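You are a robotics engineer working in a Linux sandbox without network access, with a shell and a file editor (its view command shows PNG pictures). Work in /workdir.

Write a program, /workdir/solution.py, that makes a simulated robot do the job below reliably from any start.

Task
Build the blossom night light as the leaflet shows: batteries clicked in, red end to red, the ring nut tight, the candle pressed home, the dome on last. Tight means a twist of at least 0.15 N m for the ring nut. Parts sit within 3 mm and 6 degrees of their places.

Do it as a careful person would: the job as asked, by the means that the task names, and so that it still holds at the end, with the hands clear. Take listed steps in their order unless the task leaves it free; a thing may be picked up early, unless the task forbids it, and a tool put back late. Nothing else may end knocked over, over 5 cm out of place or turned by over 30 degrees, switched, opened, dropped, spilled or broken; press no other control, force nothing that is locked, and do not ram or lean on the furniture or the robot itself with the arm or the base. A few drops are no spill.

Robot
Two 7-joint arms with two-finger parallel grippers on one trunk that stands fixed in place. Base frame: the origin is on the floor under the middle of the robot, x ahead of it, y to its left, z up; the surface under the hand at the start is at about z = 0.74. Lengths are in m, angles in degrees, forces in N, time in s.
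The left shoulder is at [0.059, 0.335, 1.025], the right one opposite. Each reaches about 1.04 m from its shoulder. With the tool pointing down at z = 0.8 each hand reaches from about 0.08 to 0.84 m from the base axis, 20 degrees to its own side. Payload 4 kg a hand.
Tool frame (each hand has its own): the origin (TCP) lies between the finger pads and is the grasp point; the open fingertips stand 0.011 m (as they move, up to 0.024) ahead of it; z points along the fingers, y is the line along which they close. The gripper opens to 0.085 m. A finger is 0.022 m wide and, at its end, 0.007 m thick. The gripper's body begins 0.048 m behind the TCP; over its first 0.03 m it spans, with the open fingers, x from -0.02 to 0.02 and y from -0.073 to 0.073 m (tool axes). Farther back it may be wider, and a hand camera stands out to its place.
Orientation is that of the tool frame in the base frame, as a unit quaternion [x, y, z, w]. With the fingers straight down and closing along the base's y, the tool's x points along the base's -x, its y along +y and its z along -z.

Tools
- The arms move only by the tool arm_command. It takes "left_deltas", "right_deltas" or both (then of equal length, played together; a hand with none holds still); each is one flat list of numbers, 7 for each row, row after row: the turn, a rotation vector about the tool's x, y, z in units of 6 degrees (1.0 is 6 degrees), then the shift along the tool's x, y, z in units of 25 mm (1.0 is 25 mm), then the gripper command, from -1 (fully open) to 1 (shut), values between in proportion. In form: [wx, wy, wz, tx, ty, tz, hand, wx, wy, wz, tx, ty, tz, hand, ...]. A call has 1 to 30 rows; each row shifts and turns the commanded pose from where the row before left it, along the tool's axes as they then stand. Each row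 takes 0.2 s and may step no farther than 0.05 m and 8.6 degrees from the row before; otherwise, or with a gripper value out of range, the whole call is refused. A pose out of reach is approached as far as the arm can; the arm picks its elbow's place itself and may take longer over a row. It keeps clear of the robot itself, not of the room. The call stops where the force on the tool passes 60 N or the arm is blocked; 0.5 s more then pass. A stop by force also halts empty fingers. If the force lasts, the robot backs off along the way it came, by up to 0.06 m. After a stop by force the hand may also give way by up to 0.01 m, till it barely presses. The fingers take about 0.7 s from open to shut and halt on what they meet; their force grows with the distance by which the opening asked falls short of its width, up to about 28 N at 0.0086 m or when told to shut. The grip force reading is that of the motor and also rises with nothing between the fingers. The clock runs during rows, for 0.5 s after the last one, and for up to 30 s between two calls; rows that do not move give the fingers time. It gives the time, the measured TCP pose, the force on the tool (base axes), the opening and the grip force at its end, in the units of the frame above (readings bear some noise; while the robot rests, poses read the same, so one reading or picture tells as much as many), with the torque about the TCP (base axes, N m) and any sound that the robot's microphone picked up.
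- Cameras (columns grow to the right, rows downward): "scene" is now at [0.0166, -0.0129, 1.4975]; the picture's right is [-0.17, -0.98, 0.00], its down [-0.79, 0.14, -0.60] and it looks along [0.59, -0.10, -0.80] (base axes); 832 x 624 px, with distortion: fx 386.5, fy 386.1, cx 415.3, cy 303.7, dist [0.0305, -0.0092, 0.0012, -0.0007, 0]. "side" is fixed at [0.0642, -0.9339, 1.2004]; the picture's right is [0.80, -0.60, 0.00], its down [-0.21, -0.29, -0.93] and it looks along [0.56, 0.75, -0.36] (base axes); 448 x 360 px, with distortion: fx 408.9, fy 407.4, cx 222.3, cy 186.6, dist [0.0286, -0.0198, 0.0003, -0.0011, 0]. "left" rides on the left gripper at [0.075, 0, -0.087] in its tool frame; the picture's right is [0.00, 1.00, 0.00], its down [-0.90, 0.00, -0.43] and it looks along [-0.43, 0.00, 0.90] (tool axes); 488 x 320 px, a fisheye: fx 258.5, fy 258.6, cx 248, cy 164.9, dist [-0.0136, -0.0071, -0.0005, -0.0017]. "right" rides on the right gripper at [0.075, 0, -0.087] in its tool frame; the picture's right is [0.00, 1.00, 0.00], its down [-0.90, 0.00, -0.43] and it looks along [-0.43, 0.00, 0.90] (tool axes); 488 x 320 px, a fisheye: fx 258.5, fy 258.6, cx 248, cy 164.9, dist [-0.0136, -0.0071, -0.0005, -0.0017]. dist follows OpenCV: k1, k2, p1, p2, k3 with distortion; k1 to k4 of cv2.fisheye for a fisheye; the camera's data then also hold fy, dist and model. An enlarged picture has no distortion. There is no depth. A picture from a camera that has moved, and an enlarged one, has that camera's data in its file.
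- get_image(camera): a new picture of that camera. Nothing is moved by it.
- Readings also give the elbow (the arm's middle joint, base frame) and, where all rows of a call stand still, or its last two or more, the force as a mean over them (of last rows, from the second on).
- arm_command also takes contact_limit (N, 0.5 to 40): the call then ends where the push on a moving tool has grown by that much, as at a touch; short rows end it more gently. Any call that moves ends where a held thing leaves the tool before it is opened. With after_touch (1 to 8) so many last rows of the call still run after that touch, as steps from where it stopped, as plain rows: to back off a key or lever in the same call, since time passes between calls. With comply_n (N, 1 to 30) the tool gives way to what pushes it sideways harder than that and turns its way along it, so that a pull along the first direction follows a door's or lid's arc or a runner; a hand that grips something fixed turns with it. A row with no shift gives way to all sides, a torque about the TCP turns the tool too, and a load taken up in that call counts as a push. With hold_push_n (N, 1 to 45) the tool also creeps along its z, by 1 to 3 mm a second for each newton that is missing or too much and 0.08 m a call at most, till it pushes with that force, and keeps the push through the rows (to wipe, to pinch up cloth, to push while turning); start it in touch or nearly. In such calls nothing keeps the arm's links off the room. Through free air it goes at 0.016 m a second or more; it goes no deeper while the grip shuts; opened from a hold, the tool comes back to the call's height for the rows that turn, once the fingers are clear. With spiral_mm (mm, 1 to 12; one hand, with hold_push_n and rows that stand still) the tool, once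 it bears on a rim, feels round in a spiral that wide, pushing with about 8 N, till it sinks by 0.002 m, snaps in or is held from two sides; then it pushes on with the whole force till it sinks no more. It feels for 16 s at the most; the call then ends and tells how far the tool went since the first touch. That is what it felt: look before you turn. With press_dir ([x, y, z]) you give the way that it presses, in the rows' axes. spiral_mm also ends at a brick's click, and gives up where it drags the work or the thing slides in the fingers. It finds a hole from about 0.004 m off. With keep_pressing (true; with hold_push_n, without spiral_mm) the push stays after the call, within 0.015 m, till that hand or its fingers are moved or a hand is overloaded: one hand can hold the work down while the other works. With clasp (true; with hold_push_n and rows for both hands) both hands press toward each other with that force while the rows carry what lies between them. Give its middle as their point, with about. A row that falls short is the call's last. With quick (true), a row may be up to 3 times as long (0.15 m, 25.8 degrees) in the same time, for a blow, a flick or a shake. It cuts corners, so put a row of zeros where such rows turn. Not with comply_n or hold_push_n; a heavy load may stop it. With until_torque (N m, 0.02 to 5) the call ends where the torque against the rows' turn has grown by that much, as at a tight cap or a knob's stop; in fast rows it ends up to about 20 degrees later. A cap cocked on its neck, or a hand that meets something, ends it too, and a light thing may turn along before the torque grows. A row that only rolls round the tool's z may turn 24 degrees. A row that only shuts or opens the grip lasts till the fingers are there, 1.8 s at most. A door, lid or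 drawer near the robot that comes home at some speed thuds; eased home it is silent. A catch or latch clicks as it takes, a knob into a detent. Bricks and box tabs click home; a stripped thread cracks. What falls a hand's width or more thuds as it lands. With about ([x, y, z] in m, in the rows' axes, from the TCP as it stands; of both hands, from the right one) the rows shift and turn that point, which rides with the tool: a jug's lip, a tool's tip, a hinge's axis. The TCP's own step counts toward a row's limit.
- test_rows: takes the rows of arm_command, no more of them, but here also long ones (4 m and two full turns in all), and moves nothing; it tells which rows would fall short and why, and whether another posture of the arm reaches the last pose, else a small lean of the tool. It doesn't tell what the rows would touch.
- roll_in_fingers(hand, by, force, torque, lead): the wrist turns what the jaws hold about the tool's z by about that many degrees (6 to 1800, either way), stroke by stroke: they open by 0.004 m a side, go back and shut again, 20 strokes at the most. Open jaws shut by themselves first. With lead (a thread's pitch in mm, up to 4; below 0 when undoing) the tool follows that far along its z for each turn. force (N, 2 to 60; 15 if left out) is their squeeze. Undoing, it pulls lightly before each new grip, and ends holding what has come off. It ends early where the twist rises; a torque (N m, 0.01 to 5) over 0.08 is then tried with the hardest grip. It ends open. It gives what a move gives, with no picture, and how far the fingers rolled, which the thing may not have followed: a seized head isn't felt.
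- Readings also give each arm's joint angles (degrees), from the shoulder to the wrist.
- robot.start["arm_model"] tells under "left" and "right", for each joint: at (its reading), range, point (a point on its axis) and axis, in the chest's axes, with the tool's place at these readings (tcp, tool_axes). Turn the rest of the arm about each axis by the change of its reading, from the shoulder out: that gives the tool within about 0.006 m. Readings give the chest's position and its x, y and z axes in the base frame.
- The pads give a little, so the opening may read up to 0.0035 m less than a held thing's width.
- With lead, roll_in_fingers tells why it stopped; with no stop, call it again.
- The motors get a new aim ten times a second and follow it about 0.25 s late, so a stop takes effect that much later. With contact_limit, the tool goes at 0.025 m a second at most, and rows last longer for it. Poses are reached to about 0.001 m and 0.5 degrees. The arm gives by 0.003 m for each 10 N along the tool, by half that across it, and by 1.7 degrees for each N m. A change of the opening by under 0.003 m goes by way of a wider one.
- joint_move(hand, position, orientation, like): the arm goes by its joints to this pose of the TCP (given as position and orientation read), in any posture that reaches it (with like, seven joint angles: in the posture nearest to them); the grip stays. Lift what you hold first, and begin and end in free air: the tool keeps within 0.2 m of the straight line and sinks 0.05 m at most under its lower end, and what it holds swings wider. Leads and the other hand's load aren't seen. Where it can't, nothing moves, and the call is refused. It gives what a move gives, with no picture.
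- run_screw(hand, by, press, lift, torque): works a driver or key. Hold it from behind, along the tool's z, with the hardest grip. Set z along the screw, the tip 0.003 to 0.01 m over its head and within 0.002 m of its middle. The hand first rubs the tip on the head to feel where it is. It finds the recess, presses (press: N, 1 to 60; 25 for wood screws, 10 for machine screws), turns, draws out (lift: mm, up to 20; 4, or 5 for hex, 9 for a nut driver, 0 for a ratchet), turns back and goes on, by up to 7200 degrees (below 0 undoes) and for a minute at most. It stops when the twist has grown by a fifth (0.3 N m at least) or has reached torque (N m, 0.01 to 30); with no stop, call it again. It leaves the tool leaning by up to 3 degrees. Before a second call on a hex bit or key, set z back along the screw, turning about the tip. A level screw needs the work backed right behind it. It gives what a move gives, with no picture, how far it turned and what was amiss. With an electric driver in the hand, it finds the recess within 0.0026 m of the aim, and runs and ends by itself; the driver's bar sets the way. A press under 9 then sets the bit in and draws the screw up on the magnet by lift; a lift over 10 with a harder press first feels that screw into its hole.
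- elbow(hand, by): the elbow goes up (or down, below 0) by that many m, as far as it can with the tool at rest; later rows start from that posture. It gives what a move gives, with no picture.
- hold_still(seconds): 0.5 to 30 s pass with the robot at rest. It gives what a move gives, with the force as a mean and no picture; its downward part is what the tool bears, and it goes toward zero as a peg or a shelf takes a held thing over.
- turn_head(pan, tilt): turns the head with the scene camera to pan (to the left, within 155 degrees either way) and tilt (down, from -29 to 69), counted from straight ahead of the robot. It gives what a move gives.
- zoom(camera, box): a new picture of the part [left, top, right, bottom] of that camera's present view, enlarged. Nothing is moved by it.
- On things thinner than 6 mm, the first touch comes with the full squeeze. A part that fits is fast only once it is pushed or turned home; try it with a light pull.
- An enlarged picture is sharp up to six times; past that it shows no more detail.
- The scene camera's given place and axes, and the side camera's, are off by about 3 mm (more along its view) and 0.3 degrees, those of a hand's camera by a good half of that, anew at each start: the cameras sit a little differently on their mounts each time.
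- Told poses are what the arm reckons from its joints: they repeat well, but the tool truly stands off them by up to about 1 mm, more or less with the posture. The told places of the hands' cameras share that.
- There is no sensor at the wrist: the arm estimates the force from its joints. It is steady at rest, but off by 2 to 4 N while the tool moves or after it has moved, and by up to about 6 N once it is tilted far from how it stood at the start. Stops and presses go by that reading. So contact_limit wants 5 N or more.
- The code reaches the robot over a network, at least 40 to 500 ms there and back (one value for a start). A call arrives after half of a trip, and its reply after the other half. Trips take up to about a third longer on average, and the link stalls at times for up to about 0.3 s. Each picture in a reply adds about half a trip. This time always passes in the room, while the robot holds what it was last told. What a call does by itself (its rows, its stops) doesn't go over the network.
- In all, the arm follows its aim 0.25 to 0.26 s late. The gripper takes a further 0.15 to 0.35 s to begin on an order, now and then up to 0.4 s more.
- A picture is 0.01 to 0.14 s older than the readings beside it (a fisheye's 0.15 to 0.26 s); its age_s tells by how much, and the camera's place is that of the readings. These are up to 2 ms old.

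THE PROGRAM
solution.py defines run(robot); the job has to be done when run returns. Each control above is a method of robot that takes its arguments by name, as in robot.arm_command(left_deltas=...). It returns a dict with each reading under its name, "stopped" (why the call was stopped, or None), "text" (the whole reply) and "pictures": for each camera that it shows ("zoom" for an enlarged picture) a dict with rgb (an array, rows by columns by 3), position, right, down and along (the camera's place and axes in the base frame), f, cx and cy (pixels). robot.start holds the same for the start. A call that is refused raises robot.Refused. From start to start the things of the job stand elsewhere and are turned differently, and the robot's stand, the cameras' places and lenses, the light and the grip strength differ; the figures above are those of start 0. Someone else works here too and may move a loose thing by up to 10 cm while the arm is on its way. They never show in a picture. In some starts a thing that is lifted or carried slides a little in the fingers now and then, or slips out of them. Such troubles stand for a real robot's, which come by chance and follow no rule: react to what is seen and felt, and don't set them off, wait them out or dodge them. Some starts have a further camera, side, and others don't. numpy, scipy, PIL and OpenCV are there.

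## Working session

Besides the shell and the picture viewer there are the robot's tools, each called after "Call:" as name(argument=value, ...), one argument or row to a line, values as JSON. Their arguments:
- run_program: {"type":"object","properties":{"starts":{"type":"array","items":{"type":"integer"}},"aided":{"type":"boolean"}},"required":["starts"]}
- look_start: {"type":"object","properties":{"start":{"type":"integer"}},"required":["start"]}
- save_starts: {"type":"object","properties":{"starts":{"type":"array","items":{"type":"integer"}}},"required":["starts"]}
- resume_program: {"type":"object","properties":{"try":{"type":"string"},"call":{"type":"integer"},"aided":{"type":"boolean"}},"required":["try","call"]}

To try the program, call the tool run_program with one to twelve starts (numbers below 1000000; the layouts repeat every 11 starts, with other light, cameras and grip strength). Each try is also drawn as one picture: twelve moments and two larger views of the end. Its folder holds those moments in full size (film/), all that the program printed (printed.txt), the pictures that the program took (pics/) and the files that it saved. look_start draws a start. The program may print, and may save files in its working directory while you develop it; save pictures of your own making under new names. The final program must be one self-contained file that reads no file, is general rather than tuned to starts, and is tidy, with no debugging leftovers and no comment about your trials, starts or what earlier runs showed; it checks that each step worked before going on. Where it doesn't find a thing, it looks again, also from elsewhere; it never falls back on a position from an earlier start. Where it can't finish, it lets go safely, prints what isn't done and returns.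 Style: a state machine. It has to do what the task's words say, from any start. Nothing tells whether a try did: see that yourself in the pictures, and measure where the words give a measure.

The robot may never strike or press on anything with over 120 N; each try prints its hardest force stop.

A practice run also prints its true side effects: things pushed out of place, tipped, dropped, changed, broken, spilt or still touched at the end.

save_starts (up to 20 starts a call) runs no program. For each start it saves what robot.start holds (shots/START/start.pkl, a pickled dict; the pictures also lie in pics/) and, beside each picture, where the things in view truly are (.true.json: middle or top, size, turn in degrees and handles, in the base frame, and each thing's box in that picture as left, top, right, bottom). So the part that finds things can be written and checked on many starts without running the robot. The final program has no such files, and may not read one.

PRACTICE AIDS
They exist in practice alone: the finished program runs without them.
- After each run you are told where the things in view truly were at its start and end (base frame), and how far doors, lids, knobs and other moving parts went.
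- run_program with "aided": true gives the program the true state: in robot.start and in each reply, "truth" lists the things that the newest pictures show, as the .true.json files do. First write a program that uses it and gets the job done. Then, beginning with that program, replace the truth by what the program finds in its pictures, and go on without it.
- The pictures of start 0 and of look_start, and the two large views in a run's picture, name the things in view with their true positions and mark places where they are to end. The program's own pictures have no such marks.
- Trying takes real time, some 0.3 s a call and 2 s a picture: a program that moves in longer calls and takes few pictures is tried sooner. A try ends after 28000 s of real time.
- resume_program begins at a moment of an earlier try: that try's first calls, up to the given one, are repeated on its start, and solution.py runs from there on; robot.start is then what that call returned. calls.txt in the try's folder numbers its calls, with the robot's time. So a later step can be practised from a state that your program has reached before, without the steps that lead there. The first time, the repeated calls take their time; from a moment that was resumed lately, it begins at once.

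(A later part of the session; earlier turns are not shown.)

Call:
run_program(
  starts=[33,34,35,36,37,38,39,40],
  aided=true,
)

```text
start 33: the program ran to its end; ended at 259 s after 163 calls; force stops 0; side effects: none; picture: runs/020_start33/film.png
truly, at the start (base frame, m): lamp base middle [0.643, -0.197, 0.772], turned -91.0 degrees; deck middle [0.467, -0.4, 0.751], turned 83.0 degrees; leaf pick middle [0.363, 0.161, 0.762], turned -103.0 degrees; blossom pick middle [0.628, 0.257, 0.766], turned 108.0 degrees; leaf pick middle [0.776, 0.053, 0.762], turned -121.0 degrees; blossom pick middle [0.717, 0.017, 0.751], turned -122.0 degrees; leaf pick middle [0.466, -0.228, 0.762], turned 78.0 degrees; blossom pick middle [0.476, -0.149, 0.766], turned -148.0 degrees; leaf pick middle [0.664, 0.086, 0.77], turned -91.0 degrees; blossom pick middle [0.48, 0.257, 0.766], turned 114.0 degrees; dome middle [0.655, -0.491, 0.817], turned -95.0 degrees; battery middle [0.45, -0.065, 0.747], turned -19.0 degrees; battery middle [0.388, 0.077, 0.747], turned -126.0 degrees; ring nut middle [0.729, 0.112, 0.745], turned 120.0 degrees; electric candle middle [0.517, 0.121, 0.791], turned 89.0 degrees; cell rest middle [0.516, 0.031, 0.75], turned -91.0 degrees
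truly, at the end (base frame, m): lamp base middle [0.652, -0.196, 0.772], turned -94.0 degrees; deck middle [0.657, -0.196, 0.811], turned -94.0 degrees; leaf pick middle [0.363, 0.161, 0.762], turned -103.0 degrees; blossom pick middle [0.628, 0.257, 0.766], turned 108.0 degrees; leaf pick middle [0.776, 0.053, 0.762], turned -121.0 degrees; blossom pick middle [0.717, 0.017, 0.751], turned -122.0 degrees; leaf pick middle [0.452, -0.212, 0.749], turned 151.0 degrees; blossom pick middle [0.438, -0.136, 0.751], turned 69.0 degrees; leaf pick middle [0.664, 0.086, 0.77], turned -91.0 degrees; blossom pick middle [0.48, 0.257, 0.766], turned 114.0 degrees; dome middle [0.655, -0.491, 0.817], turned -95.0 degrees; battery middle [0.65, -0.232, 0.761], turned 86.0 degrees; battery middle [0.654, -0.16, 0.761], turned -93.0 degrees; ring nut middle [0.729, 0.112, 0.745], turned 120.0 degrees; electric candle middle [0.517, 0.121, 0.791], turned 89.0 degrees; teal t-shirt middle [0.693, -0.72, 0.772], its own corners (two of the hem, then the upper outer ends) [[0.614, -0.725, 0.741], [0.686, -0.716, 0.741], [0.743, -0.819, 0.741], [0.639, -0.644, 0.741]], the middle of its top edge [0.777, -0.743, 0.745], 20% lying open
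While clicking in the batteries: the battery left the fingers
While clicking in the batteries: the battery left the fingers
While setting the deck on the base: the fingers did not close on the deck
While setting the deck on the base: the deck left the fingers
While setting the deck on the base: no hand can get at the part
While setting the deck on the base: no hand can get at the part
While setting the deck on the base: no hand can get at the part
While setting the deck on the base: no hand can get at the part
While setting the deck on the base: no hand can get at the part
Not done: setting the deck on the base, setting the ring nut on the post, tightening the ring nut, pressing the candle home, planting the leaves, planting the blossoms, checking the picks, setting the dome on.
robot time 233 calls 163 pics 91

start 34: the program ran to its end; ended at 488 s after 259 calls; force stops 0; side effects: none; picture: runs/020_start34/film.png
truly, at the start (base frame, m): lamp base middle [0.582, -0.044, 0.772], turned -88.0 degrees; deck middle [0.47, -0.293, 0.751], turned 163.0 degrees; leaf pick middle [0.773, 0.285, 0.762], turned 170.0 degrees; blossom pick middle [0.616, 0.1, 0.774], turned 43.0 degrees; leaf pick middle [0.719, 0.045, 0.762], turned -7.0 degrees; blossom pick middle [0.438, 0.367, 0.766], turned 118.0 degrees; leaf pick middle [0.723, -0.133, 0.762], turned 28.0 degrees; blossom pick middle [0.827, 0.226, 0.766], turned 166.0 degrees; leaf pick middle [0.684, 0.227, 0.77], turned -90.0 degrees; blossom pick middle [0.627, 0.4, 0.766], turned 102.0 degrees; dome middle [0.694, -0.363, 0.817], turned -84.0 degrees; battery middle [0.406, 0.07, 0.747], turned -144.0 degrees; battery middle [0.379, 0.283, 0.747], turned -5.0 degrees; ring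 nut middle [0.515, 0.173, 0.751], turned -29.0 degrees; electric candle middle [0.515, 0.285, 0.791], turned 90.0 degrees; cell rest middle [0.515, 0.195, 0.75], turned -90.0 degrees
truly, at the end (base frame, m): lamp base middle [0.548, 0.007, 0.78], turned -69.0 degrees; deck middle [0.547, 0.006, 0.788], turned -71.0 degrees; leaf pick middle [0.773, 0.285, 0.762], turned 170.0 degrees; blossom pick middle [0.617, 0.101, 0.774], turned 43.0 degrees; leaf pick middle [0.719, 0.045, 0.762], turned -7.0 degrees; blossom pick middle [0.438, 0.367, 0.766], turned 118.0 degrees; leaf pick middle [0.723, -0.133, 0.762], turned 28.0 degrees; blossom pick middle [0.827, 0.226, 0.766], turned 166.0 degrees; leaf pick middle [0.684, 0.228, 0.77], turned -90.0 degrees; blossom pick middle [0.627, 0.4, 0.766], turned 102.0 degrees; dome middle [0.694, -0.363, 0.817], turned -84.0 degrees; battery middle [0.406, 0.07, 0.747], turned -144.0 degrees; battery middle [0.379, 0.283, 0.747], turned -5.0 degrees; ring nut middle [0.545, 0.005, 0.809], turned -11.0 degrees; electric candle middle [0.329, 0.129, 0.782], turned -122.0 degrees; teal t-shirt middle [0.693, -0.57, 0.772], its own corners (two of the hem, then the upper outer ends) [[0.614, -0.575, 0.741], [0.686, -0.566, 0.741], [0.743, -0.669, 0.741], [0.638, -0.494, 0.741]], the middle of its top edge [0.777, -0.593, 0.745], 20% lying open
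While pressing the candle home: the lamp is not where it was
While pressing the candle home: the lamp is not where it was
While pressing the candle home: the lamp is not where it was
While pressing the candle home: the lamp is not where it was
While pressing the candle home: the lamp is not where it was
While pressing the candle home: the lamp is not where it was
While pressing the candle home: the lamp is not where it was
Not done: pressing the candle home, planting the leaves, planting the blossoms, checking the picks, setting the dome on.
robot time 488 calls 259 pics 118

start 35: the program ran to its end; ended at 374 s after 227 calls; force stops 0; side effects: none; picture: runs/020_start35/film.png
truly, at the start (base frame, m): lamp base middle [0.575, -0.2, 0.772], turned -90.0 degrees; deck middle [0.54, -0.413, 0.751], turned -85.0 degrees; leaf pick middle [0.814, 0.155, 0.762], turned 165.0 degrees; blossom pick middle [0.597, 0.236, 0.766], turned -19.0 degrees; leaf pick middle [0.718, -0.047, 0.762], turned -176.0 degrees; blossom pick middle [0.473, 0.249, 0.766], turned -138.0 degrees; leaf pick middle [0.421, -0.1, 0.762], turned 155.0 degrees; blossom pick middle [0.326, -0.117, 0.766], turned 74.0 degrees; leaf pick middle [0.736, 0.24, 0.762], turned -8.0 degrees; blossom pick middle [0.564, 0.039, 0.753], turned -167.0 degrees; dome middle [0.719, -0.509, 0.817], turned -80.0 degrees; battery middle [0.42, 0.111, 0.747], turned -24.0 degrees; battery middle [0.425, -0.213, 0.747], turned 38.0 degrees; ring nut middle [0.406, 0.065, 0.745], turned -174.0 degrees; electric candle middle [0.515, 0.135, 0.791], turned 90.0 degrees; cell rest middle [0.515, 0.045, 0.75], turned -90.0 degrees
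truly, at the end (base frame, m): lamp base middle [0.547, -0.036, 0.795], turned -48.0 degrees; deck middle [0.546, -0.039, 0.803], turned -48.0 degrees; leaf pick middle [0.814, 0.155, 0.762], turned 165.0 degrees; blossom pick middle [0.597, 0.236, 0.766], turned -19.0 degrees; leaf pick middle [0.718, -0.047, 0.762], turned -176.0 degrees; blossom pick middle [0.473, 0.249, 0.766], turned -138.0 degrees; leaf pick middle [0.421, -0.1, 0.762], turned 155.0 degrees; blossom pick middle [0.326, -0.117, 0.766], turned 74.0 degrees; leaf pick middle [0.736, 0.24, 0.762], turned -8.0 degrees; blossom pick middle [0.565, 0.037, 0.754], turned 129.0 degrees; dome middle [0.719, -0.509, 0.817], turned -80.0 degrees; battery middle [0.42, 0.111, 0.747], turned -24.0 degrees; battery middle [0.425, -0.213, 0.747], turned 38.0 degrees; ring nut middle [0.544, -0.044, 0.823], turned -162.0 degrees; electric candle middle [0.479, -0.32, 0.782], turned -31.0 degrees; teal t-shirt middle [0.693, -0.721, 0.772], its own corners (two of the hem, then the upper outer ends) [[0.614, -0.725, 0.741], [0.686, -0.717, 0.741], [0.742, -0.819, 0.741], [0.638, -0.644, 0.741]], the middle of its top edge [0.777, -0.743, 0.745], 20% lying open
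While pressing the candle home: the lamp is not where it was
While pressing the candle home: the lamp is not where it was
While pressing the candle home: the lamp is not where it was
While pressing the candle home: the lamp is not where it was
While pressing the candle home: the lamp is not where it was
While pressing the candle home: the lamp is not where it was
While pressing the candle home: the lamp is not where it was
Not done: pressing the candle home, planting the leaves, planting the blossoms, checking the picks, setting the dome on.
robot time 374 calls 227 pics 108

start 36: the program ran to its end; ended at 880 s after 408 calls; force stops 0; side effects: light leaf on the floor; picture: runs/020_start36/film.png
truly, at the start (base frame, m): lamp base middle [0.644, -0.201, 0.772], turned -86.0 degrees; deck middle [0.524, -0.431, 0.751], turned 63.0 degrees; leaf pick middle [0.748, 0.24, 0.762], turned 59.0 degrees; blossom pick middle [0.677, 0.215, 0.766], turned 166.0 degrees; leaf pick middle [0.83, 0.06, 0.762], turned -18.0 degrees; blossom pick middle [0.403, 0.129, 0.766], turned -173.0 degrees; leaf pick middle [0.496, -0.142, 0.762], turned -4.0 degrees; blossom pick middle [0.717, -0.344, 0.766], turned -33.0 degrees; leaf pick middle [0.424, -0.1, 0.762], turned 97.0 degrees; blossom pick middle [0.437, -0.215, 0.766], turned -79.0 degrees; dome middle [0.745, -0.475, 0.817], turned -90.0 degrees; battery middle [0.783, -0.005, 0.747], turned -163.0 degrees; battery middle [0.625, 0.243, 0.747], turned 3.0 degrees; ring nut middle [0.559, 0.207, 0.745], turned -130.0 degrees; electric candle middle [0.565, 0.135, 0.791], turned 90.0 degrees; cell rest middle [0.565, 0.045, 0.75], turned -90.0 degrees
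truly, at the end (base frame, m): lamp base middle [0.543, -0.103, 0.776], turned 126.0 degrees; deck middle [0.543, -0.103, 0.784], turned 126.0 degrees; leaf pick middle [0.748, 0.24, 0.762], turned 59.0 degrees; blossom pick middle [0.677, 0.215, 0.766], turned 166.0 degrees; leaf pick middle [0.83, 0.06, 0.762], turned -18.0 degrees; blossom pick middle [0.403, 0.129, 0.766], turned -173.0 degrees; leaf pick middle [-0.45, -0.743, 0.009], turned 173.0 degrees; blossom pick middle [0.717, -0.344, 0.766], turned -33.0 degrees; leaf pick middle [0.424, -0.1, 0.762], turned 97.0 degrees; blossom pick middle [0.436, -0.259, 0.751], turned 140.0 degrees; dome middle [0.745, -0.475, 0.817], turned -90.0 degrees; battery middle [0.783, -0.005, 0.747], turned -163.0 degrees; battery middle [0.625, 0.243, 0.747], turned 3.0 degrees; ring nut middle [0.543, -0.104, 0.805], turned 15.0 degrees; electric candle middle [0.406, 0.227, 0.751], turned 82.0 degrees; teal t-shirt middle [0.743, -0.72, 0.772], its own corners (two of the hem, then the upper outer ends) [[0.664, -0.725, 0.741], [0.736, -0.716, 0.741], [0.793, -0.819, 0.741], [0.689, -0.644, 0.741]], the middle of its top edge [0.827, -0.743, 0.745], 20% lying open
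While pressing the candle home: the candle does not snap home
While pressing the candle home: the lamp is not where it was
While pressing the candle home: the left arm did not get where it was sent (out of reach)
While pressing the candle home: the lamp is not where it was
While pressing the candle home: the candle does not snap home
While pressing the candle home: the lamp is not where it was
While pressing the candle home: row 1 steps farther than a row can; nothing moved
Not done: pressing the candle home, planting the leaves, planting the blossoms, checking the picks, setting the dome on.
robot time 880 calls 407 pics 154

start 37: the program ran to its end; ended at 505 s after 230 calls; force stops 0; side effects: light candle is still touched; picture: runs/020_start37/film.png
truly, at the start (base frame, m): lamp base middle [0.575, -0.2, 0.772], turned -90.0 degrees; deck middle [0.449, -0.403, 0.751], turned -171.0 degrees; leaf pick middle [0.779, 0.203, 0.762], turned 18.0 degrees; blossom pick middle [0.755, 0.121, 0.766], turned 43.0 degrees; leaf pick middle [0.616, 0.013, 0.77], turned -90.0 degrees; blossom pick middle [0.595, 0.229, 0.766], turned -61.0 degrees; leaf pick middle [0.437, -0.126, 0.762], turned 162.0 degrees; blossom pick middle [0.719, -0.157, 0.766], turned -148.0 degrees; leaf pick middle [0.702, -0.258, 0.762], turned 81.0 degrees; blossom pick middle [0.416, 0.169, 0.766], turned 49.0 degrees; dome middle [0.682, -0.453, 0.817], turned -98.0 degrees; battery middle [0.409, 0.026, 0.747], turned 15.0 degrees; battery middle [0.847, 0.043, 0.747], turned 108.0 degrees; ring nut middle [0.375, -0.183, 0.745], turned 156.0 degrees; electric candle middle [0.536, 0.141, 0.791], turned 88.0 degrees; cell rest middle [0.533, 0.051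, 0.75], turned -92.0 degrees
truly, at the end (base frame, m): lamp base middle [0.429, -0.667, 0.772], turned 119.0 degrees; deck middle [0.43, -0.668, 0.781], turned 119.0 degrees; leaf pick middle [0.779, 0.203, 0.762], turned 18.0 degrees; blossom pick middle [0.755, 0.121, 0.766], turned 43.0 degrees; leaf pick middle [0.618, 0.018, 0.77], turned -90.0 degrees; blossom pick middle [0.595, 0.229, 0.766], turned -61.0 degrees; leaf pick middle [0.437, -0.126, 0.762], turned 162.0 degrees; blossom pick middle [0.719, -0.157, 0.766], turned -148.0 degrees; leaf pick middle [0.702, -0.258, 0.762], turned 81.0 degrees; blossom pick middle [0.416, 0.169, 0.766], turned 49.0 degrees; dome middle [0.682, -0.453, 0.817], turned -98.0 degrees; battery middle [0.409, 0.026, 0.747], turned 15.0 degrees; battery middle [0.847, 0.043, 0.747], turned 108.0 degrees; ring nut middle [0.429, -0.667, 0.802], turned -37.0 degrees; electric candle middle [0.534, -0.141, 0.782], turned -5.0 degrees; cell rest middle [0.532, 0.053, 0.75], turned -92.0 degrees
While pressing the candle home: the lamp is not where it was
While pressing the candle home: the lamp is not where it was
While pressing the candle home: the candle met something on its way down
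While pressing the candle home: the lamp is not where it was
While pressing the candle home: the candle met something on its way down
While pressing the candle home: the candle met something on its way down
While pressing the candle home: the candle met something on its way down
While clearing the right hand: the candle met something on its way down
Not done: pressing the candle home, planting the leaves, planting the blossoms, checking the picks, setting the dome on.
robot time 505 calls 230 pics 102

start 38: the program ran to its end; ended at 457 s after 239 calls; force stops 0; side effects: none; picture: runs/020_start38/film.png
truly, at the start (base frame, m): lamp base middle [0.581, -0.102, 0.772], turned -90.0 degrees; deck middle [0.472, -0.342, 0.751], turned 54.0 degrees; leaf pick middle [0.734, 0.158, 0.762], turned 48.0 degrees; blossom pick middle [0.554, 0.334, 0.766], turned 5.0 degrees; leaf pick middle [0.416, 0.073, 0.762], turned 28.0 degrees; blossom pick middle [0.783, 0.219, 0.766], turned 90.0 degrees; leaf pick middle [0.737, 0.008, 0.762], turned 94.0 degrees; blossom pick middle [0.727, -0.119, 0.766], turned -126.0 degrees; leaf pick middle [0.366, 0.337, 0.762], turned -16.0 degrees; blossom pick middle [0.639, 0.268, 0.751], turned 79.0 degrees; dome middle [0.692, -0.41, 0.817], turned -97.0 degrees; battery middle [0.842, 0.296, 0.747], turned -56.0 degrees; battery middle [0.414, 0.262, 0.747], turned -40.0 degrees; ring nut middle [0.423, 0.185, 0.745], turned -161.0 degrees; electric candle middle [0.515, 0.235, 0.791], turned 90.0 degrees; cell rest middle [0.515, 0.145, 0.75], turned -90.0 degrees
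truly, at the end (base frame, m): lamp base middle [0.538, -0.053, 0.78], turned -73.0 degrees; deck middle [0.537, -0.053, 0.789], turned -72.0 degrees; leaf pick middle [0.734, 0.158, 0.762], turned 48.0 degrees; blossom pick middle [0.554, 0.334, 0.766], turned 5.0 degrees; leaf pick middle [0.416, 0.073, 0.762], turned 28.0 degrees; blossom pick middle [0.783, 0.219, 0.766], turned 90.0 degrees; leaf pick middle [0.737, 0.008, 0.762], turned 94.0 degrees; blossom pick middle [0.727, -0.119, 0.766], turned -126.0 degrees; leaf pick middle [0.366, 0.337, 0.762], turned -16.0 degrees; blossom pick middle [0.639, 0.268, 0.751], turned 79.0 degrees; dome middle [0.692, -0.41, 0.817], turned -97.0 degrees; battery middle [0.842, 0.296, 0.747], turned -56.0 degrees; battery middle [0.414, 0.262, 0.747], turned -40.0 degrees; ring nut middle [0.535, -0.054, 0.81], turned -129.0 degrees; electric candle middle [0.505, -0.203, 0.782], turned 86.0 degrees; teal t-shirt middle [0.693, -0.621, 0.772], its own corners (two of the hem, then the upper outer ends) [[0.614, -0.625, 0.741], [0.686, -0.617, 0.741], [0.742, -0.719, 0.741], [0.638, -0.544, 0.741]], the middle of its top edge [0.777, -0.643, 0.745], 20% lying open
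While pressing the candle home: the candle does not snap home
While pressing the candle home: the candle does not snap home
While pressing the candle home: the lamp is not where it was
While pressing the candle home: the lamp is not where it was
While pressing the candle home: the lamp is not where it was
While pressing the candle home: the lamp is not where it was
While pressing the candle home: the candle met something on its way down
Not done: pressing the candle home, planting the leaves, planting the blossoms, checking the picks, setting the dome on.
robot time 457 calls 239 pics 108

start 39: the program ran to its end; ended at 455 s after 228 calls; force stops 0; side effects: light leaf on the floor; picture: runs/020_start39/film.png
truly, at the start (base frame, m): lamp base middle [0.617, -0.096, 0.772], turned -91.0 degrees; deck middle [0.537, -0.389, 0.751], turned -72.0 degrees; leaf pick middle [0.638, 0.211, 0.762], turned -135.0 degrees; blossom pick middle [0.767, 0.294, 0.766], turned 146.0 degrees; leaf pick middle [0.481, -0.057, 0.762], turned 13.0 degrees; blossom pick middle [0.751, -0.018, 0.766], turned -31.0 degrees; leaf pick middle [0.777, 0.162, 0.762], turned -85.0 degrees; blossom pick middle [0.843, 0.17, 0.766], turned 39.0 degrees; leaf pick middle [0.695, -0.231, 0.762], turned -49.0 degrees; blossom pick middle [0.423, 0.117, 0.766], turned 147.0 degrees; dome middle [0.737, -0.364, 0.817], turned -87.0 degrees; battery middle [0.54, 0.036, 0.753], turned 64.0 degrees; battery middle [0.584, 0.327, 0.747], turned 105.0 degrees; ring nut middle [0.475, 0.297, 0.745], turned 153.0 degrees; electric candle middle [0.559, 0.225, 0.791], turned 90.0 degrees; cell rest middle [0.559, 0.135, 0.75], turned -90.0 degrees
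truly, at the end (base frame, m): lamp base middle [0.561, -0.046, 0.781], turned -81.0 degrees; deck middle [0.561, -0.047, 0.789], turned -81.0 degrees; leaf pick middle [0.638, 0.211, 0.762], turned -135.0 degrees; blossom pick middle [0.767, 0.294, 0.766], turned 146.0 degrees; leaf pick middle [0.849, 0.498, 0.009], turned 74.0 degrees; blossom pick middle [0.751, -0.018, 0.766], turned -31.0 degrees; leaf pick middle [0.777, 0.162, 0.762], turned -85.0 degrees; blossom pick middle [0.843, 0.17, 0.766], turned 39.0 degrees; leaf pick middle [0.695, -0.231, 0.762], turned -49.0 degrees; blossom pick middle [0.423, 0.117, 0.766], turned 147.0 degrees; dome middle [0.737, -0.364, 0.817], turned -87.0 degrees; battery middle [0.544, 0.045, 0.753], turned 67.0 degrees; battery middle [0.584, 0.327, 0.747], turned 105.0 degrees; ring nut middle [0.561, -0.049, 0.81], turned 162.0 degrees; electric candle middle [0.385, 0.009, 0.75], turned 90.0 degrees; teal t-shirt middle [0.743, -0.621, 0.772], its own corners (two of the hem, then the upper outer ends) [[0.664, -0.625, 0.741], [0.736, -0.617, 0.741], [0.792, -0.719, 0.741], [0.688, -0.544, 0.741]], the middle of its top edge [0.827, -0.643, 0.745], 20% lying open
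While pressing the candle home: the candle met something on its way down
While pressing the candle home: the candle met something on its way down
While pressing the candle home: the hand met something on its way down to the candle
While pressing the candle home: the hand met something on its way down to the candle
While pressing the candle home: the hand met something on its way down to the candle
While pressing the candle home: the hand met something on its way down to the candle
While pressing the candle home: the hand met something on its way down to the candle
Not done: pressing the candle home, planting the leaves, planting the blossoms, checking the picks, setting the dome on.
robot time 455 calls 228 pics 104

start 40: the program ran to its end; ended at 311 s after 173 calls; force stops 0; side effects: none; picture: runs/020_start40/film.png
truly, at the start (base frame, m): lamp base middle [0.576, -0.187, 0.772], turned -93.0 degrees; deck middle [0.487, -0.429, 0.751], turned 4.0 degrees; leaf pick middle [0.502, 0.204, 0.762], turned 139.0 degrees; blossom pick middle [0.716, -0.055, 0.766], turned -57.0 degrees; leaf pick middle [0.596, 0.261, 0.762], turned 29.0 degrees; blossom pick middle [0.727, -0.212, 0.766], turned -127.0 degrees; leaf pick middle [0.732, -0.346, 0.762], turned 82.0 degrees; blossom pick middle [0.421, 0.017, 0.766], turned -142.0 degrees; leaf pick middle [0.337, 0.148, 0.762], turned -162.0 degrees; blossom pick middle [0.678, 0.194, 0.766], turned 118.0 degrees; dome middle [0.693, -0.513, 0.817], turned -89.0 degrees; battery middle [0.852, 0.066, 0.747], turned -22.0 degrees; battery middle [0.794, 0.085, 0.747], turned -153.0 degrees; ring nut middle [0.403, -0.293, 0.745], turned -176.0 degrees; electric candle middle [0.515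, 0.135, 0.791], turned 90.0 degrees; cell rest middle [0.515, 0.045, 0.75], turned -90.0 degrees
truly, at the end (base frame, m): lamp base middle [0.576, -0.186, 0.772], turned -93.0 degrees; deck middle [0.576, -0.18, 0.811], turned -92.0 degrees; leaf pick middle [0.502, 0.204, 0.762], turned 139.0 degrees; blossom pick middle [0.716, -0.055, 0.766], turned -57.0 degrees; leaf pick middle [0.596, 0.261, 0.762], turned 29.0 degrees; blossom pick middle [0.727, -0.212, 0.766], turned -127.0 degrees; leaf pick middle [0.732, -0.346, 0.762], turned 82.0 degrees; blossom pick middle [0.421, 0.017, 0.766], turned -142.0 degrees; leaf pick middle [0.337, 0.148, 0.762], turned -162.0 degrees; blossom pick middle [0.678, 0.194, 0.766], turned 118.0 degrees; dome middle [0.693, -0.513, 0.817], turned -89.0 degrees; battery middle [0.574, -0.222, 0.761], turned -94.0 degrees; battery middle [0.578, -0.15, 0.761], turned -97.0 degrees; ring nut middle [0.403, -0.293, 0.745], turned -176.0 degrees; electric candle middle [0.515, 0.135, 0.791], turned 90.0 degrees; teal t-shirt middle [0.693, -0.72, 0.772], its own corners (two of the hem, then the upper outer ends) [[0.614, -0.725, 0.741], [0.686, -0.716, 0.741], [0.743, -0.819, 0.741], [0.639, -0.644, 0.741]], the middle of its top edge [0.777, -0.743, 0.745], 20% lying open
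While clicking in the batteries: the battery left the fingers
While clicking in the batteries: the battery left the fingers
While setting the deck on the base: the deck left the fingers
While setting the deck on the base: no hand can get at the part
While setting the deck on the base: no hand can get at the part
While setting the deck on the base: no hand can get at the part
While setting the deck on the base: no hand can get at the part
While setting the deck on the base: no hand can get at the part
While setting the deck on the base: no hand can get at the part
Not done: setting the deck on the base, setting the ring nut on the post, tightening the ring nut, pressing the candle home, planting the leaves, planting the blossoms, checking the picks, setting the dome on.
robot time 270 calls 173 pics 95
```

```bash
cd /workdir; grep -n 'scenario\|INJECT\|===\|!!!' runs/020_start34/log.txt | head -30; cat lg.sh pl.sh
```

```text
1:scenario late
2:=== prepare at 0s call 0
81:=== fit_deck at 50s call 31
120:=== fit_nut at 84s call 49
150:=== fit_candle at 116s call 66
191:!!! Hitch('the lamp is not where it was')
192:=== recover at 158s call 91
215:=== fit_candle at 168s call 100
237:!!! Hitch('the lamp is not where it was')
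238:=== recover at 211s call 113
287:=== fit_candle at 240s call 134
343:!!! Hitch('the lamp is not where it was')
344:=== recover at 323s call 165
366:=== fit_candle at 331s call 173
372:!!! Hitch('the lamp is not where it was')
373:=== recover at 344s call 176
423:=== fit_candle at 376s call 198
444:!!! Hitch('the lamp is not where it was')
445:=== recover at 398s call 209
467:=== fit_candle at 406s call 217
473:!!! Hitch('the lamp is not where it was')
474:=== recover at 420s call 220
522:=== fit_candle at 449s call 240
543:!!! Hitch('the lamp is not where it was')
544:=== finish at 471s call 251
#!/bin/bash
# lg.sh run from to [width]
grep -v -e ' pic ' -e '^    fit' runs/$1/log.txt | sed -e 's/  */ /g' -e 's/ F\[[^]]*\] j7 [^ ]* *$//' | awk -v a="$2" -v b="$3" '/^ #/{n=substr($1,2)+0} n>=a&&n<=b' | cut -c1-${4:-190}
#!/bin/bash
# pl.sh run from to : compact
./lg.sh $1 $2 $3 400 | grep -E "^(===|!!!|plan|NO|measure|load|sits|lamp|sight|glance)|cont|hold|heard|stopped|reach${5:+|$5}" | sed -E -e 's/stopped in row ([0-9]+) \([a-z]+ hand\): /S\1 /' -e 's/the force on the tool changed.*/touch/' -e 's/STOP/S/' -e 's/^lamp [0-9]s base \[([^]]*) 772.0\] (y[^ ]*) t0.0 h0 ERR (\[[^ ]* [^ ]*) [^]]*\] true (y[^ ]*) t([0-9]*) \|( deck.* (ERR[^]]*\]) true (y[^ ]*).*)?/lamp \1 \2 E\3] \4 t\5/' -e 's/ j7 [^ ]*//' -e 's/^load (True|False) ([a-z]*) \[[^]]*\] y[^ ]* (t[^ ]*) h[^ ]* (ERR \[[^]]*\]) true y[^ ]*/load \1 \3 \4/' -e 's/^load True/load/' -e 's/it sank and bears again, or is held from two sides/sank/' -e 's/; the commanded.*//' | cut -c1-${4:-150}
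```

```bash
cd /workdir && cat src/f_robot.py
```

```text
# -------------------------------------------------------------------------------------------- arms and cameras

class Hitch(Exception):
    """A step did not go as planned."""


class Camera:
    """One camera with its colour balance and the correction of its place on its mount."""

    def __init__(self, robot, name, picture, mount=lambda: Pose(np.zeros(3)), hides=list):
        self.robot, self.name, self.mount, self.hides = robot, name, mount, hides
        self.fisheye = picture.get('model') == 'fisheye'
        self.error = Pose(np.zeros(3))
        self.nominal = View(picture['rgb'], mount().inverse() @ self.told(picture), picture['f'],
                            [picture['cx'], picture['cy']])
        self.balance = np.ones(3, np.float32)

    @staticmethod
    def told(picture):
        axes = np.column_stack([picture[axis] for axis in ('right', 'down', 'along')])
        return Pose(np.array(picture['position'], float), Rotation.from_matrix(axes).as_matrix())

    def balance_on(self, views, spots):
        """Takes the commonest pale tint that the views show at spots of the table for grey, from these views on."""
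        samples = []
        for view in views:
            columns, rows = view.project(spots[view.shows(spots)]).astype(int).T
            samples += list(blur(view.rgb, 2)[rows, columns][~view.outline(view.hidden, 8)[rows, columns]])
        tints = np.array([sample / sample[1] for sample in samples
                          if max(0.15, 0.7 * sample.max()) < sample.min() and max(sample * self.balance) < 0.96])
        if len(tints) > 20:
            commonest = max(tints[::5], key=lambda tint: np.sum(np.abs(tints - tint).max(1) < 0.012))
            tint = tints[np.abs(tints - commonest).max(1) < 0.02].mean(0)
            self.balance *= tint
            for view in views:
                view.rgb /= tint

    def pixels(self, points):
        """About where points are in the camera's whole picture."""
        local = (self.mount() @ self.nominal.pose).inverse()(points)
        off_axis = np.maximum(np.hypot(local[..., :1], local[..., 1:2]), 1e-9)
        angle = np.arctan2(off_axis, local[..., 2:])
        spread = angle if self.fisheye else np.tan(np.minimum(angle, 1.5))
        return self.nominal.centre + self.nominal.focal * spread * local[..., :2] / off_axis

    def look(self, point, radius):
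        """An enlarged picture of the surroundings of a point."""
        width, height = self.nominal.size
        half = self.nominal.focal * np.arctan2(radius, norm(point - (self.mount() @ self.nominal.pose).p))
        half = np.minimum(vec(half * (1 if self.fisheye else width / height), half), (width / 2, height / 2))
        middle = np.clip(self.pixels(point), half, (width, height) - half)
        box = [int(edge) for edge in (*(middle - half), *(middle + half))]
        picture = self.robot.zoom(camera=self.name, box=box)['pictures']['zoom']
        rgb = np.maximum(picture['rgb'], 1).astype(np.float32) / 255 / self.balance
        view = View(rgb, self.told(picture), picture['f'], [picture['cx'], picture['cy']])
        view.mount, view.told, view.hidden = self.mount(), view.pose, self.hides()
        view.pose = self.corrected(view, self.error)
        return view

    def corrected(self, view, error):
        frame = view.mount @ self.nominal.pose
        return frame @ error @ frame.inverse() @ view.told

    def calibrate(self, sightings, target=None):
        """Finds the mount's error from (view, points, pixels) triples. With a target, the points are in its frame
        and its place on the table is found as well and returned."""
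        def unpack(values):
            error = Pose(values[:3] * 2 * MM, cv2.Rodrigues(np.radians(values[3:6] * 0.25))[0])
            place = target.turned(turn(Z, values[8])) + flat(values[6:8] * 5 * MM) if target else Pose(np.zeros(3))
            return error, place

        def misfit(values):
            error, place = unpack(values)
            errors = [values]
            for view, points, pixels in sightings:
                view.pose = self.corrected(view, error)
                scale = norm(place(points).mean(0) - view.pose.p) / view.focal / (0.3 * MM)
                errors.append((view.project(place(points)) - pixels).ravel() * scale)
            return np.concatenate(errors)

        values = optimize.least_squares(misfit, np.zeros(9), loss='soft_l1').x
        if np.median(np.abs(misfit(values)[9:])) > 4 or np.abs(values[:6]).max() > 8:
            raise Hitch(f'the pictures of the {self.name} camera do not agree')
        self.error, place = unpack(values)
        return place


class Arm:
    """One arm: where it can go, and moving it there."""

    ROLL_LIMIT = 150
    EASY_POSTURE = (-40, 25, 0, 85, 0, 70, 0)

    def __init__(self, robot, name, readings):
        self.robot, self.name, self.readings = robot, name, readings
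        self.side = 1 if name == 'left' else -1
        model = robot.start['arm_model'][name]
        joints = np.array(model['point'])
        self.shoulder = robot.start['chest position'] + joints[1] @ np.array(robot.start['chest axes'])
        self.upper, self.fore = norm(joints[3] - joints[1]), norm(joints[5] - joints[3])
        self.hand = norm(model['tcp'] - joints[5])
        self.asked = 0.085
        self.held = None
        self.sounds = ''
        picture = robot.start.get('pictures', {}).get(name) or robot.get_image(camera=name)['pictures'][name]
        self.camera = Camera(robot, name, picture, lambda: self.pose, lambda: self.fingers)

    @property
    def pose(self):
        return Pose(np.array(self.readings[self.name + '_position']),
                    Rotation.from_quat(self.readings[self.name + '_orientation']).as_matrix())

    @property
    def opening(self):
        return self.readings[self.name + '_opening']

    @property
    def roll(self):
        return self.side * self.readings[self.name + '_joint angles'][6]

    @property
    def tangled(self):
        """Whether the upper arm has swung past the vertical, which winds up the shoulder."""
        swivel, lean = self.readings[self.name + '_joint angles'][:2]
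        return abs(swivel) > 110 or lean < 0

    @property
    def fingers(self):
        return [self.pose(piece) for piece in finger_pieces(self.opening + (2 * MM if self.held else 0))]

    @property
    def load(self):
        return hull_of(self.held.kind, self.pose @ self.held.pose) if self.held else []

    @property
    def load_has_slid(self):
        return abs(self.opening - self.held.closed) > 0.4 * MM

    def is_at(self, pose, distance, angle):
        return norm(self.pose.p - pose.p) < distance and max(map(between, self.pose.R.T, pose.R.T)) < angle

    def slack(self, pose):
        """How much farther the wrist could be from the shoulder."""
        return self.upper + self.fore - norm(pose.p - pose.axis * self.hand - self.shoulder)

    def forearm(self, pose):
        span = pose.p - pose.axis * self.hand - self.shoulder
        length = min(norm(span), self.upper + self.fore - MM)
        along = (self.upper ** 2 - self.fore ** 2 + length ** 2) / (2 * length)
        outward = turn(span, -20 * self.side) @ unit(cross(cross(span, Z), span))
        return unit(unit(span) * (length - along) - outward * np.sqrt(max(self.upper ** 2 - along ** 2, 0)))

    def roll_at(self, pose):
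        """About the angle of the last joint at a pose, counted about the tool's z."""
        return wrap(90 - heading(cross(pose.axis, self.forearm(pose)) @ pose.R))

    def comfort(self, pose):
        """A cost for standing at a pose, or None where the arm cannot."""
        slack = self.slack(pose)
        if not 6 * MM < slack < 0.45:
            return None
        forearm, roll = self.forearm(pose), abs(self.roll_at(pose))
        bent_down = cross(forearm, pose.axis) @ cross(Z, forearm) > 0
        if roll > self.ROLL_LIMIT or not bent_down or not 28 < between(forearm, pose.axis) < 110:
            return None
        return max(0, 1 - slack / 0.025) + max(0, roll - 120) / 40

    def pulled_in(self, pose):
        """The pose, drawn level toward the shoulder or with the wrist unbent as far as is needed to reach it."""
        for _ in range(60):
            forearm = self.forearm(pose)
            if self.slack(pose) < 8 * MM:
                pose = pose + unit(flat(self.shoulder - pose.p + pose.axis * self.hand)) * 5 * MM
            elif between(forearm, pose.axis) > 113:
                pose = pose.turned(turn(cross(pose.axis, forearm), 1))
            else:
                break
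        return pose

    def command(self, poses, **options):
        """Moves the tool through poses, one row each. Returns why it stopped early, or None."""
        options = {name: value for name, value in options.items() if value}
        grip = float(np.clip(1 - 2 * self.asked / 0.085, -1, 1))
        steps = [a.inverse() @ b for a, b in zip([self.pose] + poses, poses)]
        rows = [[*np.degrees(cv2.Rodrigues(step.R)[0].ravel()) / 6, *step.p / 0.025, grip] for step in steps]
        for first in range(0, len(rows), 30):
            deltas = {self.name + '_deltas': [float(value) for row in rows[first:first + 30] for value in row]}
            reply = self.robot.arm_command(**deltas, **options)
            self.readings.update(reply)
            self.sounds += ' '.join(line for line in reply['text'].split('\n') if 'heard' in line)
            if self.held and (self.opening < self.held.width - 8 * MM or 'left the tool' in reply['text']):
                lost, self.held = self.held, None
                raise Hitch(f'the {lost.kind} left the fingers')
            if reply['stopped'] or 'out of reach' in reply['text']:
                return reply['stopped'] or 'out of reach'
        return None

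    def line(self, start, end, step):
        """Rows along a straight line."""
        spin = cv2.Rodrigues(end.R @ start.R.T)[0].ravel()
        count = max(1, int(np.ceil(max(norm(end.p - start.p) / step, np.degrees(norm(spin)) / 8))))
        return [start.turned(cv2.Rodrigues(spin * k)[0]) + (end.p - start.p) * k
                for k in np.arange(1, count + 1) / count]

    def rolling(self, start, angle, step=23.0, advance=0.0):
        """Rows that roll the tool about its own z."""
        count = int(np.ceil(abs(angle) / step))
        return [start.turned(turn(start.axis, angle * k)) + start.axis * advance * k
                for k in np.arange(1, count + 1) / max(count, 1)]

    def sweep(self, start, end, step):
        """Rows from one pose to another that roll the way round which the last joint allows."""
        def base(k):
            return start.turned(turn(cross(start.axis, end.axis) + 1e-9, k * lean)) + (end.p - start.p) * k

        lean = between(start.axis, end.axis)
        drift = np.unwrap(np.radians([self.roll_at(base(k)) for k in np.linspace(0, 1, 8)]))
        arrival = self.roll + np.degrees(drift[-1] - drift[0])
        spin = heading(end.R[:, 0] @ base(1).R)
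        spin += 360 * round((self.roll_at(end) - arrival - spin) / 360)
        count = max(1, int(np.ceil(max(norm(end.p - start.p) / step, lean / 6))))
        during = np.clip(spin, *vec(-1, 1) * count * np.sqrt(8.2 ** 2 - (lean / count) ** 2))
        before = spin - during if abs(self.roll) > abs(self.roll_at(end)) else 0
        rows = self.rolling(start, before)
        rows += [base(k).turned(turn(base(k).axis, before + during * k)) for k in np.arange(1, count + 1) / count]
        return rows + self.rolling(rows[-1], spin - during - before)

    def travel(self, target, room):
        """Goes to a pose over the top of whatever is in the way."""
        start = self.pose
        points = np.vstack([outside(round(opening, 3)) for opening in {max(self.asked, self.opening), self.opening}])
        if self.held:
            points = np.vstack([points] + pieces_of(self.held.kind, self.held.pose))
        wanted = 8 * MM + min(0.25 * norm(flat(target.p - start.p)), 17 * MM)
        for height in np.arange(max(start.p[2], target.p[2]), 1.25, 0.015):
            rise, fall = (self.pulled_in(Pose(level(pose.p, height), pose.R)) for pose in (start, target))
            route = self.sweep(rise, fall, 0.035 if self.held else 0.048)
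            if all(room.clearance(pose(points)) > wanted for pose in [rise] + route):
                break
        else:
            raise Hitch('no free way for the hand')
        rows = self.line(start, rise, 0.025) + [rise] if norm(rise.p - start.p) > 2 * MM else []
        rows += route
        if norm(fall.p - target.p) > 2 * MM:
            rows += [fall] + self.line(fall, target, 0.025)
        stopped = self.command(rows)
        if not stopped and not self.is_at(target, 2.5 * MM, 2):
            stopped = self.move(target)
        if stopped or not self.is_at(target, 4 * MM, 4):
            raise Hitch(f'the {self.name} arm did not get where it was sent ({stopped})')

    def untangle(self, target):
        self.readings.update(self.robot.joint_move(
            hand=self.name, position=target.p.tolist(), orientation=Rotation.from_matrix(target.R).as_quat().tolist(),
            like=list(self.EASY_POSTURE)))

    def move(self, target, step=0.02, **options):
        return self.command(self.line(self.pose, target, step), **options)

    def shift(self, offset, step=0.02, **options):
        return self.move(self.pose + offset, step, **options)

    def lift(self, height):
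        """Goes straight up, gently at first, and inward only where the reach demands it."""
        clear = self.pose + Z * min(height, 0.02)
        rows = self.line(self.pose, clear, 0.007)
        if height > 0.02:
            rows += self.line(clear, self.pulled_in(self.pose + Z * height), 0.02)
        if self.command(rows):
            raise Hitch(f'the {self.name} hand could not rise')

    def grip(self, opening):
        self.asked = opening
        self.command([self.pose])

    def release(self, extra=7 * MM):
        self.held = None
        self.grip(min(self.opening + extra, 0.085))

    def press(self, force, spiral=0):
        """Pushes straight down, feeling round for a hole if a spiral's width is given."""
        down = [float(value) for value in -Z @ self.pose.R]
        self.command([self.pose] * (2 if spiral else 8), hold_push_n=force, press_dir=down, spiral_mm=spiral)
```

```bash
cd /workdir && ./lg.sh 020_start34 56 91 200; cat src/e_room.py | sed -n 60,123p
```

```text
 #56 101s l2 [514.6 174.9 772.7] f-0 l0 op45.2 F[2 -1 1] j7 48,51,22/-45 cont8 
 #57 102s l1 [514.7 175.2 772.8] f-0 l0 op31.9
load True nut [514.6 175.2 751.5] y-0.1 t0.2 h-0 ERR [-0.4 1.2 0.5] true y-29 t0 in [0.0 -0.0 21.3] [0.0 0.0] TRUEin [0.4 1.2 21.8]
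 #59 104s l5 [514.7 174.8 817.5] f-0 l0 op31.9
 #60 107s l10 [583.7 -44.1 863.8] f0 l0 op31.9
lamp 0s base [583.5 -43.2 772.0] y-88.8 t0.0 h0 ERR [1.5 0.8 0.0] true y-88 t0 | deck [583.5 -43.2 781.0] y-88.8 t0.0 h0 ERR [1.5 0.8 0.0] true y-89 t0
load True nut [583.7 -44.1 841.2] y-0.0 t0.9 h12 ERR [0.7 0.9 -0.8] true y-29 t0 in [-0.0 -0.1 22.6] [0.9 0.0] TRUEin [-0.7 0.8 21.8]
 #63 110s l2 [583.1 -42.6 837.5] f0 l1 op31.9 F[-1 -0 3] j7 55,62,-13/-47 cont10 
 #64 111s l4 [583.7 -43.3 831.3] f0 l1 op31.9 F[0 -2 2] j7 55,62,-13/-47 cont6 stopped in row 4 (left hand): the force on the tool changed by as much as was asked; the commanded pose now lies on the r
 #65 115s l2 [582.3 -41.2 823.0] f-0 l1 op31.9 F[1 -0 2] j7 55,62,-12/-47 hold10 spir3 stopped in row 2 (left hand): it sank and bears again, or is held from two sides; the commanded pose is now the m
 #66 116s l1 [582.3 -41.2 823.0] f-0 l1 op45.6
=== fit_candle at 116s call 66
plan candle [516 288 748] t0 left c0.0 w21 take f-15 l0 -> lamp f-30 l0 0s
 #67 120s l13 [516.6 288.1 875.0] f-85 l0 op85.1
 #69 122s l4 [516.6 286.8 873.7] f-15 l0 op85.1
measure 0s candle [515.0 286.2 790.5] y0.0 t0.0 h0 ERR [0.0 1.2 -0.5] true y90 t0
plan candle [515 286 748] t0 left c0.0 w21 take f-60 l0 -> lamp f-75 l0 0s
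 #71 124s l5 [515.3 287.0 849.9] f-60 l0 op35.5
 #72 126s l2 [514.5 285.9 813.7] f-60 l0 op35.5 F[2 -0 0] j7 3,37,52/29 cont8 
 #73 128s l1 [514.4 285.9 813.7] f-60 l0 op20.7
load True candle [514.4 285.9 790.5] y0.3 t0.1 h60 ERR [0.4 0.9 -0.5] true y90 t1 in [0.0 0.0 23.2] [0.0 0.0] TRUEin [0.6 0.8 22.7]
 #75 130s l5 [514.7 285.7 858.9] f-60 l0 op20.7
 #76 133s l13 [582.7 -43.0 896.6] f-75 l0 op20.7
lamp 0s base [584.8 -40.9 772.0] y-88.6 t0.0 h0 ERR [2.8 1.1 0.0] true y-88 t0 | deck [584.8 -40.9 781.0] y-88.6 t0.0 h0 ERR [1.8 1.1 0.0] true y-89 t0
load True candle [582.8 -43.0 873.4] y-15.2 t0.2 h-173 ERR [0.8 1.0 1.4] true y77 t0 in [0.0 0.0 23.2] [0.0 0.0] TRUEin [0.8 1.0 24.6]
 #79 135s l2 [585.6 -41.1 875.6] f-75 l0 op20.7 F[1 1 3] j7 32,54,36/30 cont10 
 #80 136s l6 [585.3 -41.0 872.0] f-75 l0 op20.7 F[1 1 3] j7 32,54,36/29 cont6 stopped in row 3 (left hand): the force on the tool changed by as much as was asked; the commanded pose now lies on the ro
 #81 141s l2 [582.8 -41.1 863.6] f-75 l0 op20.7 F[1 -2 1] j7 32,54,36/29 hold15 spir3 stopped in row 2 (left hand): it sank and bears again, or is held from two sides; the commanded pose is now the me
 #82 143s l8 [583.0 -41.3 863.5] f-75 l0 op20.7 F[-6 3 20] j7 32,54,36/29 hold20 
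 #83 146s l8 [583.2 -41.4 863.4] f-75 l1 op20.7 F[-8 4 26] j7 32,54,36/29 hold26 
 #84 147s l4 [582.5 -41.3 873.4] f-75 l0 op20.7
 #85 150s l9 [544.8 -0.6 1012.2] f-60 l0 op20.7
 #87 153s l6 [545.2 -1.3 1013.0] f60 l0 op20.7 F[-0 -1 1] j7 56,47,-74/-105 heard: thud
 #88 154s l1 [544.8 -1.4 1011.1] f60 l0 op20.7
sight candle [544.8 -1.5 987.9] y120.2 t0.8 h64 ERR [0.8 0.5 1.9] true y-148 t1 [0.9 0.0] TRUEin [-1.0 -0.4 25.1]
 #90 158s l14 [585.0 -40.5 896.2] f-74 l1 op20.3
!!! Hitch('the lamp is not where it was')
=== recover at 158s call 91
            self.add(thing.kind, thing.pose)
        self.rings = np.array(self.rings).reshape(-1, 5)

    def ring(self, point, outer, top, inner=-1000):
        self.rings.append([point[0], point[1], inner * MM, outer * MM, point[2] + top * MM])

    def add(self, kind, pose):
        boxes = {'rack': ((0, 0, 18), (118, 56), 0), 'rest': ((0, 0, 6), (115, 37.5), 0),
                 'leaflet': ((95, 0, 140), (100, 215), 1.4)}
        if kind in boxes:
            middle, half, slope = boxes[kind]
            self.boxes.append((Pose(pose(vec(*middle) * MM), pose.R).inverse(), vec(*half) * MM, slope))
        if kind == 'rest':
            self.ring(pose(X * 90 * MM), 11, 20)
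            for peg in block((-35, -17, 17, 35), (-18, 18), (0,)):
                self.ring(pose(peg), 3, 10)
        elif kind == 'base':
            self.ring(pose.p, 90, 30, inner=61)
            self.ring(pose.p, 9, 64)
            self.ring(pose(KEY), 3, 43)
            self.ring(pose(SWITCH), 12, 22)
        elif kind in BEADS:
            for height, radius in BEADS[kind]:
                self.ring(pose(Z * height * MM), radius, radius * np.sin(np.radians(pose.tilt)))

    def hand_clearance(self, tool, opening):
        """The hand's distance from the things and, but for its fingertips, from the table."""
        points = outside(round(opening, 3))
        placed = tool(points)
        return min(self.clearance(placed), placed[points[:, 2] < -0.02, 2].min() - TABLE - 5 * MM)

    def clearance(self, points):
        """The least distance, up to AMPLE, from the points to what stands on the table; negative inside."""
        least = AMPLE
        for inverse, half, slope in self.boxes:
            x, y, z = inverse(points).T
            beside = np.maximum(np.abs(x) - half[0], np.abs(y) - half[1])
            least = min(least, gap(beside, (z - slope * x) / np.hypot(1, slope)))
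        low, high = points.min(0), points.max(0)
        apart = np.maximum(low[:2] - self.rings[:, :2], self.rings[:, :2] - high[:2]).max(1) - self.rings[:, 3]
        x, y, inner, outer, top = self.rings[np.maximum(apart, low[2] - self.rings[:, 4]) < least].T
        if len(top):
            points = points[points[:, 2] < top.max() + AMPLE]
            radius = np.sqrt((points[:, :1] - x) ** 2 + (points[:, 1:2] - y) ** 2)
            least = min(least, gap(np.maximum(radius - outer, inner - radius), points[:, 2:] - top))
        return least


def gap(beside, above):
    outer = np.maximum(beside, 0) ** 2 + np.maximum(above, 0) ** 2
    return float(np.sqrt(outer.min()) + min(np.maximum(beside, above).min(), 0))


# Round parts as (height, radius) pairs in mm along their axes.
BEADS = {
    'dome': ((85, 81), (112, 72), (131, 50), (155, 14)), 'deck': ((10, 75), (22, 16)), 'nut': ((11, 16),),
    'leaf': ((3, 4), (13, 6), (24, 6), (34, 11), (44, 15.5)),
    'pink': ((3, 4), (13, 6), (24, 4), (36, 8), (50, 20.5)),
    'yellow': ((3, 4), (13, 6), (24, 4), (36, 8), (50, 20.5)),
    'battery': ((-19, 8), (-6, 8), (6, 8), (19, 8)),
    'candle': ((6, 6), (20, 11), (34, 11), (48, 11), (62, 11), (74, 5), (85, 5)),
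}
```

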